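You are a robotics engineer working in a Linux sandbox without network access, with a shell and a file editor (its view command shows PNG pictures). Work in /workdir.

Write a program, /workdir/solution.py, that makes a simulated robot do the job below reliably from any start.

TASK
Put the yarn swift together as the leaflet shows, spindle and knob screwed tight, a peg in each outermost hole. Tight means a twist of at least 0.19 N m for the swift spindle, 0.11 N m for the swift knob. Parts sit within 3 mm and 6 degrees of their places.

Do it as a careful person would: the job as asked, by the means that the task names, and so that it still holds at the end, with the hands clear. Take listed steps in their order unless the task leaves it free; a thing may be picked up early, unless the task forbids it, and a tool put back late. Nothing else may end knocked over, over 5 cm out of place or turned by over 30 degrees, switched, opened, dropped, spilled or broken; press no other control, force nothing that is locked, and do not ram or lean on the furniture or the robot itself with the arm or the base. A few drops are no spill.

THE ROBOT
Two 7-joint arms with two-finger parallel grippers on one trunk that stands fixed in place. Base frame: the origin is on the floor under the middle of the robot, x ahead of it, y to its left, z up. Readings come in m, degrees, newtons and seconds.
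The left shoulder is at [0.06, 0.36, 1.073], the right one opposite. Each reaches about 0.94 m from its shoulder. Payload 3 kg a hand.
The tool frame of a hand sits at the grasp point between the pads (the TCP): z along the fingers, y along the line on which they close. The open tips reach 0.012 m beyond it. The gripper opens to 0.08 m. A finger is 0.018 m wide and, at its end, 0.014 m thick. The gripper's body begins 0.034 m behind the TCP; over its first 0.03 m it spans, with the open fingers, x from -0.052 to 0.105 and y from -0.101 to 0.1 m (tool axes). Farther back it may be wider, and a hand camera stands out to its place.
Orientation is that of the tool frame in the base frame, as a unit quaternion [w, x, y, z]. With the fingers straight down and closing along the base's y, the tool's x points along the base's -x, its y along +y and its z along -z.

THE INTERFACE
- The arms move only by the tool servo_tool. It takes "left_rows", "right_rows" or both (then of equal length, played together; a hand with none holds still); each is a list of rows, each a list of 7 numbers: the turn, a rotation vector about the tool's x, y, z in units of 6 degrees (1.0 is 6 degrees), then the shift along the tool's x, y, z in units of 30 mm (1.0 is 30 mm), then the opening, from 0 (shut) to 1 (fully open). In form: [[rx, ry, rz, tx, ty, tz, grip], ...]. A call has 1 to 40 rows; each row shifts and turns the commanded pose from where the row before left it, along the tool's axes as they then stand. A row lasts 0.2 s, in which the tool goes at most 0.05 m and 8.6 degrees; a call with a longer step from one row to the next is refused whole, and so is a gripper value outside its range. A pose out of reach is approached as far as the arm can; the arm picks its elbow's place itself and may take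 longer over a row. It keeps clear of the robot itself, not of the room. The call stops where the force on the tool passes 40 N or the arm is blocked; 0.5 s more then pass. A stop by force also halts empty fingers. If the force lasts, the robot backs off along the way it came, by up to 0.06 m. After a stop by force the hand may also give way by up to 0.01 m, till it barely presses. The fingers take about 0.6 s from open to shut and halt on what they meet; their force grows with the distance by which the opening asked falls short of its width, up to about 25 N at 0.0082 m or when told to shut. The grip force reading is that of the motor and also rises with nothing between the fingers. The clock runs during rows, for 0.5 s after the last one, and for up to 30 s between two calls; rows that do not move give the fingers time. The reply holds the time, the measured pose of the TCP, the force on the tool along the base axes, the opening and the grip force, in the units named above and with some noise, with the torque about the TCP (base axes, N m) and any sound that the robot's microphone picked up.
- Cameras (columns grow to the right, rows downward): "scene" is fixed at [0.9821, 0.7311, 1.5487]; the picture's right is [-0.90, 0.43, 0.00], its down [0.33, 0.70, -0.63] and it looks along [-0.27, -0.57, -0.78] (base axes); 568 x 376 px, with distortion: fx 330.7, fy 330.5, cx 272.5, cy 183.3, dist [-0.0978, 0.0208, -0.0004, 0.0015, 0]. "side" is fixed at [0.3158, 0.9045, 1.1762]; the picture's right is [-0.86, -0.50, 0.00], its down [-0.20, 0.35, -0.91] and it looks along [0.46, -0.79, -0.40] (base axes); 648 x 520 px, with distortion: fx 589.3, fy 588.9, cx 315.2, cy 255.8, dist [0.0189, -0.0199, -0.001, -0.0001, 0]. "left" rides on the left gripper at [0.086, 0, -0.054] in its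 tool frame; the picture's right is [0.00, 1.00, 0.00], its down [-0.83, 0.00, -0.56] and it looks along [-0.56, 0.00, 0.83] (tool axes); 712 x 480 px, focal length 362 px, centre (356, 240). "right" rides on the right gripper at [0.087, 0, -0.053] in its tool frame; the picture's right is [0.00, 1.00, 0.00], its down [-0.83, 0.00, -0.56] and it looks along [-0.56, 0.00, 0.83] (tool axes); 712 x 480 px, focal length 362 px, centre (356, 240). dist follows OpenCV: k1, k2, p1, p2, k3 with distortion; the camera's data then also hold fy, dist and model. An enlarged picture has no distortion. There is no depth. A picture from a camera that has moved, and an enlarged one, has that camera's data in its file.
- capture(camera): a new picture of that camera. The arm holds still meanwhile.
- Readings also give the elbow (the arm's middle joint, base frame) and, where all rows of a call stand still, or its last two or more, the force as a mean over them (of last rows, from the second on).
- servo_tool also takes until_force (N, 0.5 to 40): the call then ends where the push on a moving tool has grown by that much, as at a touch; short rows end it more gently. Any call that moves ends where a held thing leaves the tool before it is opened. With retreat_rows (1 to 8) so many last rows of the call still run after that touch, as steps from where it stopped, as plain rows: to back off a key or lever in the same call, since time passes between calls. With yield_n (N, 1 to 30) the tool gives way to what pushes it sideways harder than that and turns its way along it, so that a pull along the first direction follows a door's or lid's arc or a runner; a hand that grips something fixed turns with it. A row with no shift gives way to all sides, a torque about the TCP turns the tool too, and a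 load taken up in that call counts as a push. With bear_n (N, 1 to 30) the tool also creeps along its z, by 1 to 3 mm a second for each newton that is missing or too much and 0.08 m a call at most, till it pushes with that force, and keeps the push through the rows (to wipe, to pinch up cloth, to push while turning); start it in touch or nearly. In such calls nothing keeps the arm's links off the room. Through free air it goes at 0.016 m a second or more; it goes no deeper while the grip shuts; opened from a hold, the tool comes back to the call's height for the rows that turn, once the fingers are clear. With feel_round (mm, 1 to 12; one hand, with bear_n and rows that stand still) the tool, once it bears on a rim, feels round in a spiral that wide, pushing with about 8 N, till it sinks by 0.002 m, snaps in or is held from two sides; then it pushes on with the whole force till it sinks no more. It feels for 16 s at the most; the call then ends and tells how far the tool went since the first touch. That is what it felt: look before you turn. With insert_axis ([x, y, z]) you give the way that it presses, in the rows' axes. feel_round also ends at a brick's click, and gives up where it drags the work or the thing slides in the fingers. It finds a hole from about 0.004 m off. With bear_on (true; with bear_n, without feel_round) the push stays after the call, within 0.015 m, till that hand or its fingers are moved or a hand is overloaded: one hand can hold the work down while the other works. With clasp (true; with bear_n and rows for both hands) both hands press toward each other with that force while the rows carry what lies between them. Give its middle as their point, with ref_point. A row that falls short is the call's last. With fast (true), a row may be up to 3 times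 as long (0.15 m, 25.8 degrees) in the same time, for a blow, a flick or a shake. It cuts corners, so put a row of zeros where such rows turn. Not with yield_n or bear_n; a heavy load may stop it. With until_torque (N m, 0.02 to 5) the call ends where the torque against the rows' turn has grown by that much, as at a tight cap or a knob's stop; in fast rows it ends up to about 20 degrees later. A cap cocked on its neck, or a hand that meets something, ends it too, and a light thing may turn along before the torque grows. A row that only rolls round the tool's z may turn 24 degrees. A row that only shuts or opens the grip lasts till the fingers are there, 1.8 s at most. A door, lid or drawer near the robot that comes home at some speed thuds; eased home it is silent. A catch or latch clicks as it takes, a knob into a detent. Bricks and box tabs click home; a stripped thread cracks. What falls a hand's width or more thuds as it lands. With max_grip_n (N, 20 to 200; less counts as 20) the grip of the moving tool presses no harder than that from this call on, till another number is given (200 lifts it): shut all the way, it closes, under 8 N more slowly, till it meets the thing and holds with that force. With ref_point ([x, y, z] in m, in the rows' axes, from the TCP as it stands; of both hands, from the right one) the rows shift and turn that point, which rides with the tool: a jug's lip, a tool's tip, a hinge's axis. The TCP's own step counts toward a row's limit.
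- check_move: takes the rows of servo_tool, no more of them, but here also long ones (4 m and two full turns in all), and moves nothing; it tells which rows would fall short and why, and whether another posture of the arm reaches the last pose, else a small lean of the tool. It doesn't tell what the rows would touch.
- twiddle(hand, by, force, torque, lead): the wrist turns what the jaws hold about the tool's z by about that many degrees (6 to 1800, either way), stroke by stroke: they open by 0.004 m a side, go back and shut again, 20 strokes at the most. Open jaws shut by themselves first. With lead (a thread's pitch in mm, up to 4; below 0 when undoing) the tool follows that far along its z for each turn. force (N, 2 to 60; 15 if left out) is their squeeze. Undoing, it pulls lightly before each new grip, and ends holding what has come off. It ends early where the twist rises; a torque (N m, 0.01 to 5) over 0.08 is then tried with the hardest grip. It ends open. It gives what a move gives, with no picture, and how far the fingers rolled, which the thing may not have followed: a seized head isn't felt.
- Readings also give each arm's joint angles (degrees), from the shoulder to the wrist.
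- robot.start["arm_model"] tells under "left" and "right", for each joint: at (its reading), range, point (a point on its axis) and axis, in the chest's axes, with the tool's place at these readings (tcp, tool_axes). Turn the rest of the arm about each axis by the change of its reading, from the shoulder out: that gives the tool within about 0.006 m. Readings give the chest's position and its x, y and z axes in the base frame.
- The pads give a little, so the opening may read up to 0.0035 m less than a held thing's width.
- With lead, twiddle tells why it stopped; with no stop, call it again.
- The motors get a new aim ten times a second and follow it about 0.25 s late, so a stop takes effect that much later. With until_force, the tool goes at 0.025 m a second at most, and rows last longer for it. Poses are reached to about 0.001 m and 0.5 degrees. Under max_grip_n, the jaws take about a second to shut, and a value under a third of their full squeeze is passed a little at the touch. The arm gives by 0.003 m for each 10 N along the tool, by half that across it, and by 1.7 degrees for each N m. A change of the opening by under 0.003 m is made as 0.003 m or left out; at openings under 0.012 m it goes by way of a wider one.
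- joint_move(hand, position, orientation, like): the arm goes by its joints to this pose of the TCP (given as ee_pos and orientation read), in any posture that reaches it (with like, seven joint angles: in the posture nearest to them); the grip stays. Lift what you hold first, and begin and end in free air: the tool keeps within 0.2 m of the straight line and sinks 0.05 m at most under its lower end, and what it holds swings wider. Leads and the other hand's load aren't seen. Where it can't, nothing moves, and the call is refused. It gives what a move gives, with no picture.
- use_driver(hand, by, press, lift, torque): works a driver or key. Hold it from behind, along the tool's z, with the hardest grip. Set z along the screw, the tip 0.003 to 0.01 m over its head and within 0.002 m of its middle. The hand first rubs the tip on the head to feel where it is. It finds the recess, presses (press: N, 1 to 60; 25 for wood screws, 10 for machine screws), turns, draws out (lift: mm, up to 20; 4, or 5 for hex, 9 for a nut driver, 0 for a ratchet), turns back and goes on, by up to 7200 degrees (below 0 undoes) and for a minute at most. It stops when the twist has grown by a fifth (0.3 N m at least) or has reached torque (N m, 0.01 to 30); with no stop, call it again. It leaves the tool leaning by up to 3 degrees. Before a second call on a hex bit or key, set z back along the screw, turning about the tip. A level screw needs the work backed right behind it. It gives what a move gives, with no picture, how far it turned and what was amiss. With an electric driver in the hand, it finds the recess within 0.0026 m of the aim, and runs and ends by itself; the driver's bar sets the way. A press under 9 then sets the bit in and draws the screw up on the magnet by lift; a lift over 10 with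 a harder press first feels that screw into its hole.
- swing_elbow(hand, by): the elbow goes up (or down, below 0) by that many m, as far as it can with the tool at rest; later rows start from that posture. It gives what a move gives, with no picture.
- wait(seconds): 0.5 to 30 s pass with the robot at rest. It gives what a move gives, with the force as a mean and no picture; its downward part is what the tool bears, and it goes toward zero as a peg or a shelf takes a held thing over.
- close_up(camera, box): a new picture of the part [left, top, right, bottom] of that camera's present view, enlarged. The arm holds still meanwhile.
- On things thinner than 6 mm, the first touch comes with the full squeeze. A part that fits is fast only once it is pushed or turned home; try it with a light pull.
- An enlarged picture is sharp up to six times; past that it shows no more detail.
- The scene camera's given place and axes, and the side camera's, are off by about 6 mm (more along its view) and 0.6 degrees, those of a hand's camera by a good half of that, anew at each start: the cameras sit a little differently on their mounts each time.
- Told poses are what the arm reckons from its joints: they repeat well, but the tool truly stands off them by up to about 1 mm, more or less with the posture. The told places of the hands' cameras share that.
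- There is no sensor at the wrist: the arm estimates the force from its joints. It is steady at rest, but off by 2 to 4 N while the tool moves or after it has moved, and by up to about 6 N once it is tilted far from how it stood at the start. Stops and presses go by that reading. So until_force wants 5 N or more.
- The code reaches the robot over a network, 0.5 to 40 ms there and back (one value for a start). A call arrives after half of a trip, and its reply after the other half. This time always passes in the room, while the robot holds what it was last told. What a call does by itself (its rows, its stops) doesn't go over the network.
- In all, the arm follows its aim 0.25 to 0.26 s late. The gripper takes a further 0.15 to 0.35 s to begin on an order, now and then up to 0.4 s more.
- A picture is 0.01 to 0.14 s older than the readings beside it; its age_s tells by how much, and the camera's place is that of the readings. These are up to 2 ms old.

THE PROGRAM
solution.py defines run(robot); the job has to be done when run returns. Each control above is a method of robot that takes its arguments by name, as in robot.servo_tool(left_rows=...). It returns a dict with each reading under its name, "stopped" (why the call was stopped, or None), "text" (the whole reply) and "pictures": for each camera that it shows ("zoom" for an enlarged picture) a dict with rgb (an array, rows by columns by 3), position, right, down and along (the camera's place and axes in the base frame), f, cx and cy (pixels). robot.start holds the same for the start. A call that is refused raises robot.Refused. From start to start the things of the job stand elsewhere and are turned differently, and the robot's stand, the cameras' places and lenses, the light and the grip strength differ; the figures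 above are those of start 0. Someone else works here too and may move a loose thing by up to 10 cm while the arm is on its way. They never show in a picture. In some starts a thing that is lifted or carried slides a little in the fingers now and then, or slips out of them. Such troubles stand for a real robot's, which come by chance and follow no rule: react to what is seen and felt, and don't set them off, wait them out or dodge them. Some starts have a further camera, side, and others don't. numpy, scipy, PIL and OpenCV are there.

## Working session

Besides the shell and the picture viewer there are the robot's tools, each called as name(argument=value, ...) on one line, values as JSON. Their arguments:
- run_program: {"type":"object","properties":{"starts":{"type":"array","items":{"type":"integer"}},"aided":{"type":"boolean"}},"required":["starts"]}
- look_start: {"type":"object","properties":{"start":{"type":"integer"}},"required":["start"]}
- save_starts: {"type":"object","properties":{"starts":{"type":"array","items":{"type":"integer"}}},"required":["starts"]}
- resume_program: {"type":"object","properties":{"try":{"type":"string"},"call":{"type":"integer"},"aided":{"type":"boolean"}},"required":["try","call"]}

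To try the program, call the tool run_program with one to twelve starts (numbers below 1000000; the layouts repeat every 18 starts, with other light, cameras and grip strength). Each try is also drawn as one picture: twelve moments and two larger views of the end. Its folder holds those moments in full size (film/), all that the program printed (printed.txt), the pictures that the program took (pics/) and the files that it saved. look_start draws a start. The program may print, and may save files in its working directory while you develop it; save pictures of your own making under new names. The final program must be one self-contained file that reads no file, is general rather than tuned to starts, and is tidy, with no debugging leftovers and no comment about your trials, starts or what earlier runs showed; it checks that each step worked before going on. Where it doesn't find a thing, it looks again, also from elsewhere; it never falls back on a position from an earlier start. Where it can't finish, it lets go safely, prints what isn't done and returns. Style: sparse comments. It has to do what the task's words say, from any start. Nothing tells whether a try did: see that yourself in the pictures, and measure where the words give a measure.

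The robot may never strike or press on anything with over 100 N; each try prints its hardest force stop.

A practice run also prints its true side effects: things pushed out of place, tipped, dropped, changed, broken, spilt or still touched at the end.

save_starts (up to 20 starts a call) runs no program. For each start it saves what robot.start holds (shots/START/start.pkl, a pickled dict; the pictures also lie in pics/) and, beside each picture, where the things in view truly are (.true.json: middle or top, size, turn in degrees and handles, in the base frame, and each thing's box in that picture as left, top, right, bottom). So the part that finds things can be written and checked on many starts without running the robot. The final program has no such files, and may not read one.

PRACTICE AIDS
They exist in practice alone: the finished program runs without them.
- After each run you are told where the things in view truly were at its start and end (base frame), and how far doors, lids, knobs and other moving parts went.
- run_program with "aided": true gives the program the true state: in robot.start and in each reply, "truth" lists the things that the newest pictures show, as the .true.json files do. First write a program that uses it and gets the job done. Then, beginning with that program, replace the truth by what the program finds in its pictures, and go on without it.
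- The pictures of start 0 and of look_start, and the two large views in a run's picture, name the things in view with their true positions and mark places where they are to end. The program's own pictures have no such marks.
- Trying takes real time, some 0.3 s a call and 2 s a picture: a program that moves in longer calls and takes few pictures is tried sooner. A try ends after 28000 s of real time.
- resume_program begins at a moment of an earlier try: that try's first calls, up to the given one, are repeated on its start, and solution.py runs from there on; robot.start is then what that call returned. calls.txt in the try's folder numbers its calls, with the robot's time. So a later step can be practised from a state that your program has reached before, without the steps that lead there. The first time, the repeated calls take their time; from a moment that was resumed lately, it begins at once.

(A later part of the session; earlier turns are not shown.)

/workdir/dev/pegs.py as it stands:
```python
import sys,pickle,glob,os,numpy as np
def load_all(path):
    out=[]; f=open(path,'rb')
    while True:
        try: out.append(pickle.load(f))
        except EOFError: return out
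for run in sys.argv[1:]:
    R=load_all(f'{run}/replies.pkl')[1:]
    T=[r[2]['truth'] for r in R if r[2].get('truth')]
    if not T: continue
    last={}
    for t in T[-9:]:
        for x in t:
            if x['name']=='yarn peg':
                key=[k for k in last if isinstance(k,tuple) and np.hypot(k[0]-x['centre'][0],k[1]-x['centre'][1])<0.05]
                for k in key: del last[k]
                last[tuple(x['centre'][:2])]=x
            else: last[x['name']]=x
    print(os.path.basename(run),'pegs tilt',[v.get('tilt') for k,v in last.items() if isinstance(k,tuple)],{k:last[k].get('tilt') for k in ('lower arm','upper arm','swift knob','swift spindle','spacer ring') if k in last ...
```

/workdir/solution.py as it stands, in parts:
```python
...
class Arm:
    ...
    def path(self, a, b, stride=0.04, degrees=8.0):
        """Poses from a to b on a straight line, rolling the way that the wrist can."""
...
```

```bash
cd /workdir; cat dev/judge.py | head -80; python3 dev/pegs.py runs/045_* 2>&1 | tail -30; ls runs/045_start121
```

```text
import numpy as np
# start: foot(x,y,yaw) ring lower(x,y,yaw) upper(x,y,yaw) pegs spindle knob   (mm)
D={
105:((764,229,-29),(764,229),(765,229,-119),(765,229,153),[(841,370),(622,302),(907,156),(688,89)],(764,229),(764,229)),
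106:((758,166,-11),(758,166),(758,165,-102),(758,165,167),[(792,321),(915,129),(725,9),(602,202)],(758,166),(758,166)),
107:((748,166,-18),(749,166),(748,166,-109),(748,166,162),[(800,318),(900,117),(695,15),(595,215)],(748,166),(748,166)),
108:((769,158,-5),(770,157),(770,157,-96),(770,157,175),[(929,143),(787,316),(753,-2),(610,171)],(770,157),(770,157)),
109:((766,180,-19),(766,180),(766,179,-112),(767,179,-21),[(827,328),(916,122),(706,31),(617,237)],(766,180),(766,180)),
110:((761,159,-13),(762,159),(761,158,-104),(761,158,165),[(800,313),(916,116),(722,3),(607,201)],(761,159),(761,159)),
114:((750,180,-28),(751,179),(750,179,-119),(750,179,152),[(828,320),(892,105),(673,39),(608,254)],(751,180),(751,180)),
116:((734,173,-11),(734,173),(735,173,-102),(735,173,-11),[(767,330),(893,142),(702,16),(578,203)],(735,173),(735,173)),
117:((748,169,174),(749,169),(748,168,81),(748,168,173),[(772,327),(906,148),(723,10),(588,189)],(748,169),(748,169)),
118:((745,173,175),(746,172),(746,172,83),(746,172,172),[(766,331),(904,149),(726,13),(587,196)],(745,173),(745,173)),
119:((766,167,-12),(766,166),(766,166,-104),(766,166,166),[(806,321),(921,127),(726,11),(611,205)],(766,167),(766,167)),
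120:((758,168,-25),(757,168),(758,168,-116),(758,168,154),[(827,312),(903,98),(688,23),(614,237)],(758,168),(758,168))}
for s,(f,r,l,u,P,sp,k) in D.items():
    holes=[np.array(b[:2])+q*160*np.array([np.cos(np.radians(b[2])),np.sin(np.radians(b[2]))]) for b in (l,u) for q in (-1,1)]
    d=np.array([[np.hypot(*(np.array(p)-h)) for h in holes] for p in P])
    w=lambda a:(a+90)%180-90
    print(s,'pegs',d.min(1).round(1),sorted(d.argmin(1).tolist()),'off axis',max(np.hypot(a[0]-sp[0],a[1]-sp[1]) for a in (f,r,l,u,k)).round(1),'arms',w(u[2]-l[2]-90),'vs feet',w(u[2]-f[2]),w(l[2]-f[2]-90))
Traceback (most recent call last):
  File "/workdir/dev/pegs.py", line 8, in <module>
    R=load_all(f'{run}/replies.pkl')[1:]
      ~~~~~~~~^^^^^^^^^^^^^^^^^^^^^^
  File "/workdir/dev/pegs.py", line 3, in load_all
    out=[]; f=open(path,'rb')
              ~~~~^^^^^^^^^^^
FileNotFoundError: [Errno 2] No such file or directory: 'runs/045_start121/replies.pkl'
calls.txt
film
film.png
pics
printed.txt
solution.py
```

View /workdir/runs/045_start999001/film.png

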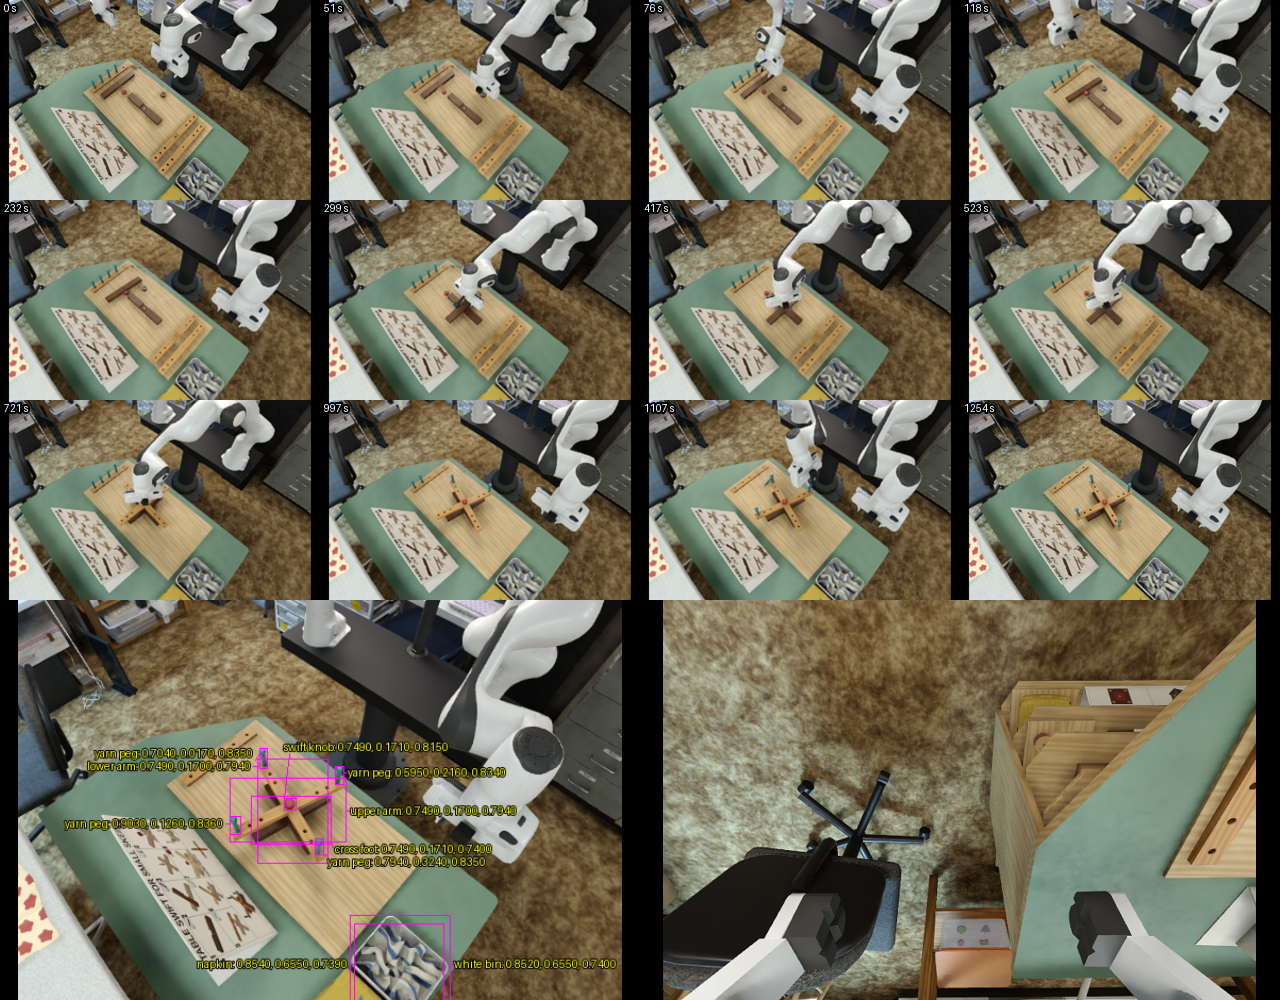

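```bash
cd /workdir; cat > dev/judge45.py <<'EOF'
import numpy as np
D={
121:((756,170,-14),(757,170),(756,169,74),(756,170,164),[(799,324),(910,126),(713,15),(602,213)],(757,170),(757,170)),
122:((746,171,-16),(746,170),(746,170,-107),(746,170,162),[(792,324),(898,122),(699,17),(592,219)],(746,171),(746,171)),
129:((778,171,-9),(779,171),(778,171,-100),(778,171,170),[(806,329),(936,143),(750,13),(621,197)],(778,171),(778,171)),
130:((768,169,-21),(769,169),(769,169,-110),(769,169,159),[(824,319),(917,110),(714,19),(620,227)],(769,169),(769,169)),
131:((755,173,-3),(756,173),(756,173,87),(756,173,179),[(764,333),(917,169),(749,13),(596,177)],(756,174),(756,174)),
133:((764,169,174),(765,168),(765,168,-97),(765,168,172),[(785,327),(924,146),(745,9),(607,190)],(765,169),(765,169)),
5003:((756,154,-5),(756,153),(756,153,-97),(756,153,175),[(775,312),(916,138),(738,-6),(597,167)],(756,154),(756,154)),
31415:((746,172,-4),(746,172),(746,171,-95),(746,171,177),[(759,331),(906,161),(733,11),(586,181)],(746,172),(746,172)),
70001:((750,171,-19),(750,171),(749,170,-110),(749,170,161),[(805,320),(900,118),(694,21),(598,223)],(750,171),(750,171)),
250250:((741,170,-9),(742,169),(742,169,-102),(742,169,167),[(774,326),(897,133),(709,12),(585,204)],(741,170),(741,170)),
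412345:((763,165,-9),(763,165),(764,164,-101),(764,165,-10),[(794,322),(922,136),(733,7),(607,193)],(763,165),(763,165)),
999001:((749,171,-13),(750,170),(749,170,-106),(749,170,-16),[(794,324),(903,126),(595,216),(704,17)],(749,171),(749,171))}
for s,(f,r,l,u,P,sp,k) in D.items():
    holes=[np.array(b[:2])+q*160*np.array([np.cos(np.radians(b[2])),np.sin(np.radians(b[2]))]) for b in (l,u) for q in (-1,1)]
    d=np.array([[np.hypot(*(np.array(p)-h)) for h in holes] for p in P])
    w=lambda a:(a+90)%180-90
    print(s,'pegs',d.min(1).round(1),sorted(d.argmin(1).tolist()),'off axis',max(np.hypot(a[0]-sp[0],a[1]-sp[1]) for a in (f,r,l,u,k)).round(1),'arms',w(u[2]-l[2]-90),'vs feet',w(u[2]-f[2]),w(l[2]-f[2]-90),'slid',np.hypot(sp[0]-755,sp[1]-168).round())
EOF
python3 dev/judge45.py; ls runs/045_start121/film; md5sum runs/045_*/solution.py | awk '{print $1}' | sort | uniq -c
python3 - <<'EOF'
from PIL import Image, ImageDraw
import glob, os
runs=sorted(glob.glob('/workdir/runs/045_*'), key=lambda r:int(r.split('start')[1]))
W,H=420,330
sheet=Image.new('RGB',(4*W,3*H))
for i,r in enumerate(runs):
    fs=sorted(glob.glob(r+'/film/*'))
    im=Image.open(fs[-1]).convert('RGB')
    if i==0: print(fs, im.size)
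    w,h=im.size
    im=im.crop((int(.22*w),int(.28*h),int(.72*w),int(.87*h))).resize((W,H),Image.LANCZOS)
    ImageDraw.Draw(im).text((4,4),os.path.basename(r),fill=(255,255,0))
    sheet.paste(im,((i%4)*W,(i//4)*H))
sheet.save('/workdir/dev/ends45.png')
EOF
```

```text
121 pegs [1.6 0.2 1.1 1.1] [0, 1, 2, 3] off axis 1.4 arms 0 vs feet -2 -2 slid 3.0
122 pegs [1.3 1.5 0.2 1.9] [0, 1, 2, 3] off axis 1.0 arms -1 vs feet -2 -1 slid 9.0
129 pegs [0.5 0.5 0.5 1.9] [0, 1, 2, 3] off axis 1.0 arms 0 vs feet -1 -1 slid 23.0
130 pegs [0.4 2.2 0.4 0.8] [0, 1, 2, 3] off axis 1.0 arms -1 vs feet 0 1 slid 14.0
131 pegs [0.4 1.6 1.4 1.2] [0, 1, 2, 3] off axis 1.4 arms 2 vs feet 2 0 slid 6.0
133 pegs [0.5 0.6 0.5 0.5] [0, 1, 2, 3] off axis 1.0 arms -1 vs feet -2 -1 slid 10.0
5003 pegs [0.5 1.2 1.5 0.4] [0, 1, 2, 3] off axis 1.0 arms 2 vs feet 0 -2 slid 14.0
31415 pegs [1.1 1.6 1.1 1.6] [0, 1, 2, 3] off axis 1.0 arms 2 vs feet 1 -1 slid 10.0
70001 pegs [1.3 0.3 1.4 1. ] [0, 1, 2, 3] off axis 1.4 arms 1 vs feet 0 -1 slid 6.0
250250 pegs [1.4 0.9 0.6 1.5] [0, 1, 2, 3] off axis 1.4 arms -1 vs feet -4 -3 slid 14.0
412345 pegs [1.1 1.3 0.5 0.6] [0, 1, 2, 3] off axis 1.4 arms 1 vs feet -1 -2 slid 9.0
999001 pegs [0.9 0.2 1.9 1.2] [0, 1, 2, 3] off axis 1.4 arms 0 vs feet -3 -3 slid 7.0
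00_0s.png
01_52s.png
02_92s.png
03_127s.png
04_188s.png
05_271s.png
06_379s.png
07_533s.png
08_744s.png
09_869s.png
10_1015s.png
11_1154s.png
     12 91845188a0a6c64697204fb124643618
['/workdir/runs/045_start121/film/00_0s.png', '/workdir/runs/045_start121/film/01_52s.png', '/workdir/runs/045_start121/film/02_92s.png', '/workdir/runs/045_start121/film/03_127s.png', '/workdir/runs/045_start121/film/04_188s.png', '/workdir/runs/045_start121/film/05_271s.png', '/workdir/runs/045_start121/film/06_379s.png', '/workdir/runs/045_start121/film/07_533s.png', '/workdir/runs/045_start121/film/08_744s.png', '/workdir/runs/045_start121/film/09_869s.png', '/workdir/runs/045_start121/film/10_1015s.png', '/workdir/runs/045_start121/film/11_1154s.png'] (640, 400)
```

View /workdir/dev/ends45.png

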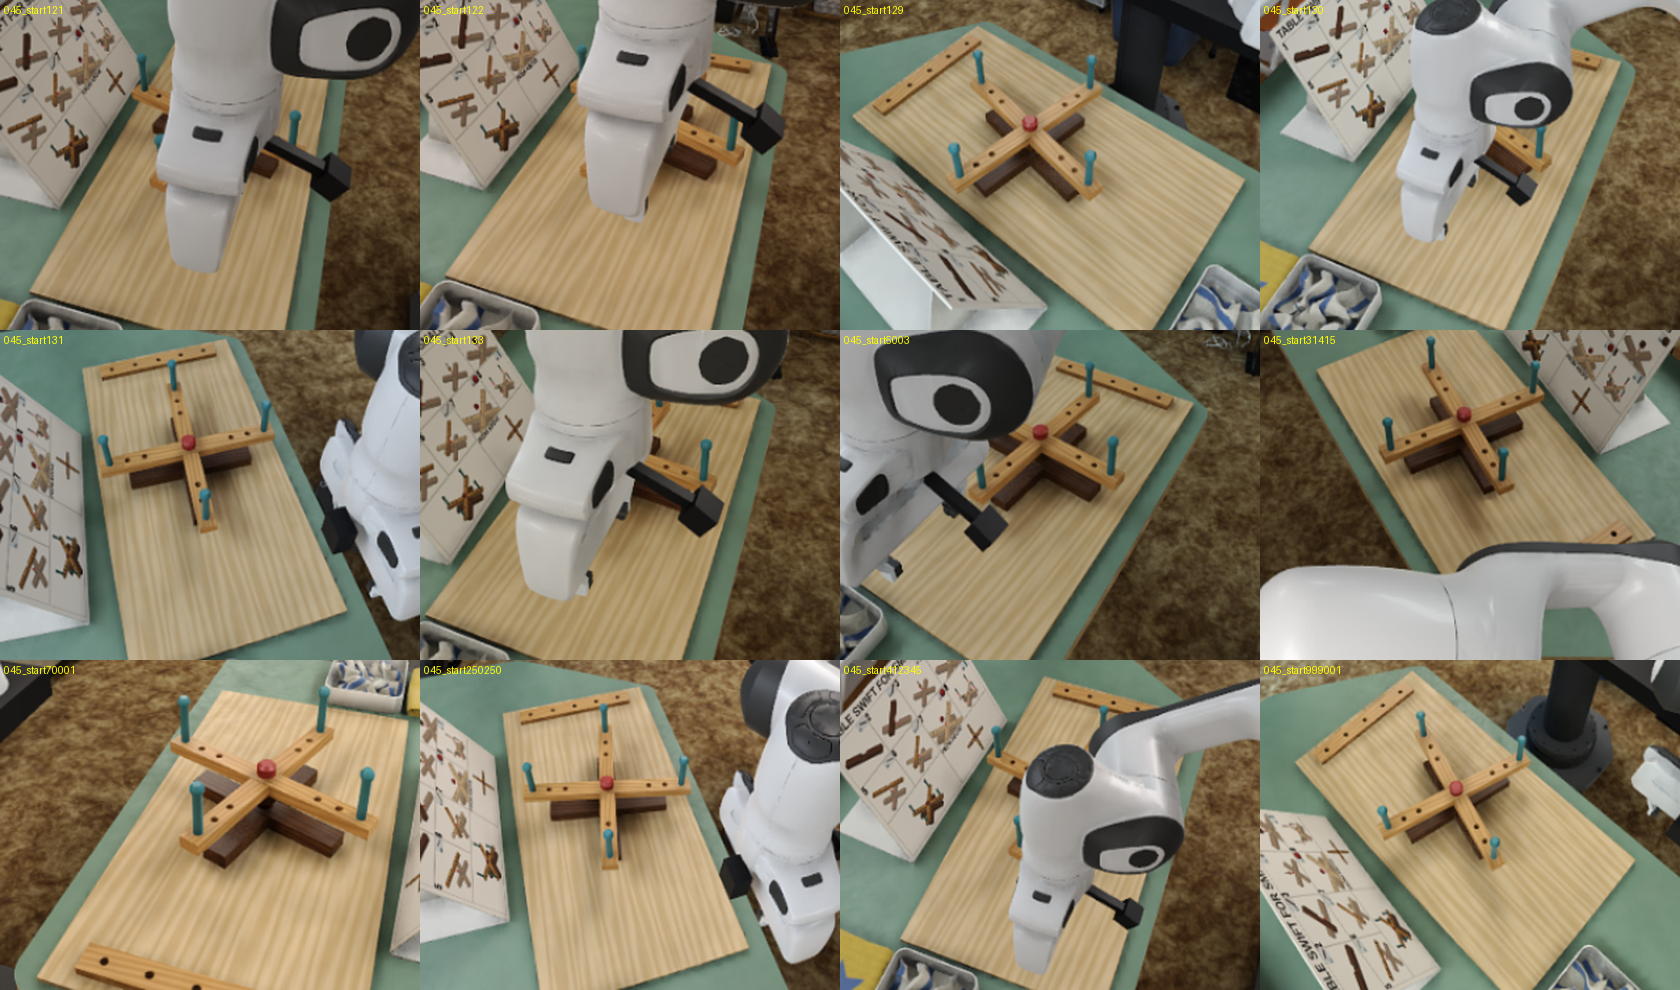

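```bash
cd /workdir; ls runs/045_start121/pics | tail -8; python3 - <<'EOF'
from PIL import Image, ImageDraw
import glob, os
W,H=534,360
sheet=Image.new('RGB',(3*W,2*H))
for i,s in enumerate((121,122,130,133,5003,412345)):
    r=f'/workdir/runs/045_start{s}'
    fs=sorted(f for f in glob.glob(r+'/pics/*left*') if f.endswith(('png','jpg')))
    im=Image.open(fs[-1]).convert('RGB').resize((W,H),Image.LANCZOS)
    ImageDraw.Draw(im).text((4,4),f'{s} {os.path.basename(fs[-1])}',fill=(255,255,0))
    sheet.paste(im,((i%3)*W,(i//3)*H))
sheet.save('/workdir/dev/ends45b.png')
EOF
for r in runs/043_* runs/045_*; do grep -H . $r/printed.txt | sed 's/runs\///; s/\/printed.txt//'; done; md5sum solution.py
```

```text
785_left.json
785_left.png
791_right.json
791_right.png
795_right.json
795_right.png
799_left.json
799_left.png
043_start105:Trying again: the peg slipped out of the fingers.
043_start105:Trying again: the peg slipped out of the fingers.
043_start107:Trying again: the lower arm slipped out of the fingers.
043_start108:Trying again: the foot is not where it was.
043_start117:Trying again: the knob is not where it was.
043_start118:Trying again: the foot is not where it was.
043_start118:Trying again: the upper arm slipped out of the fingers.
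045_start121:Trying again: the knob is not where it was.
045_start121:Trying again: there is no way to take the knob.
045_start999001:Trying again: the foot slipped out of the fingers.
045_start999001:Trying again: the fingers did not close on the part.
045_start999001:Trying again: the foot is not where it was.
045_start999001:Trying again: the peg slipped out of the fingers.
91845188a0a6c64697204fb124643618  solution.py
```

View /workdir/dev/ends45b.png

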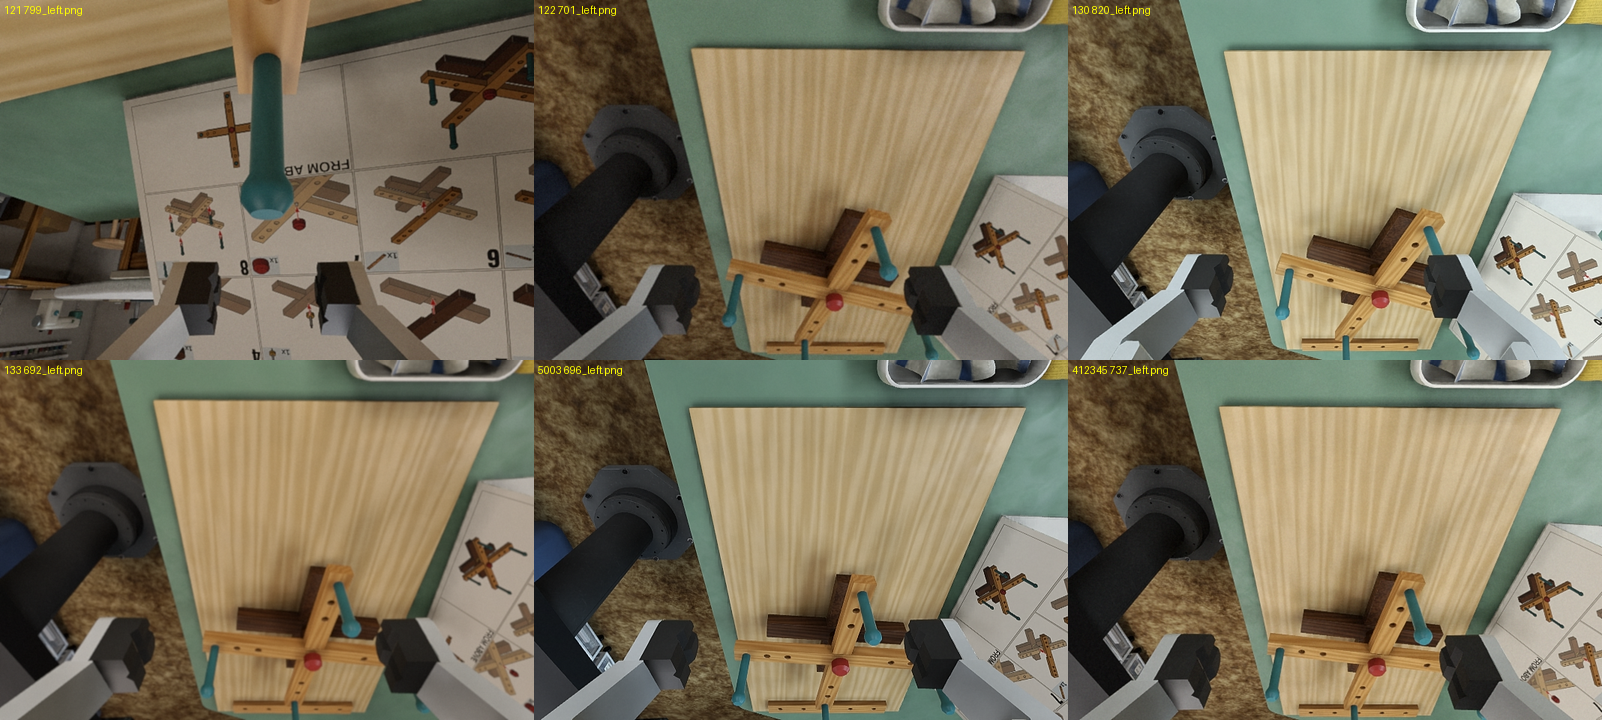

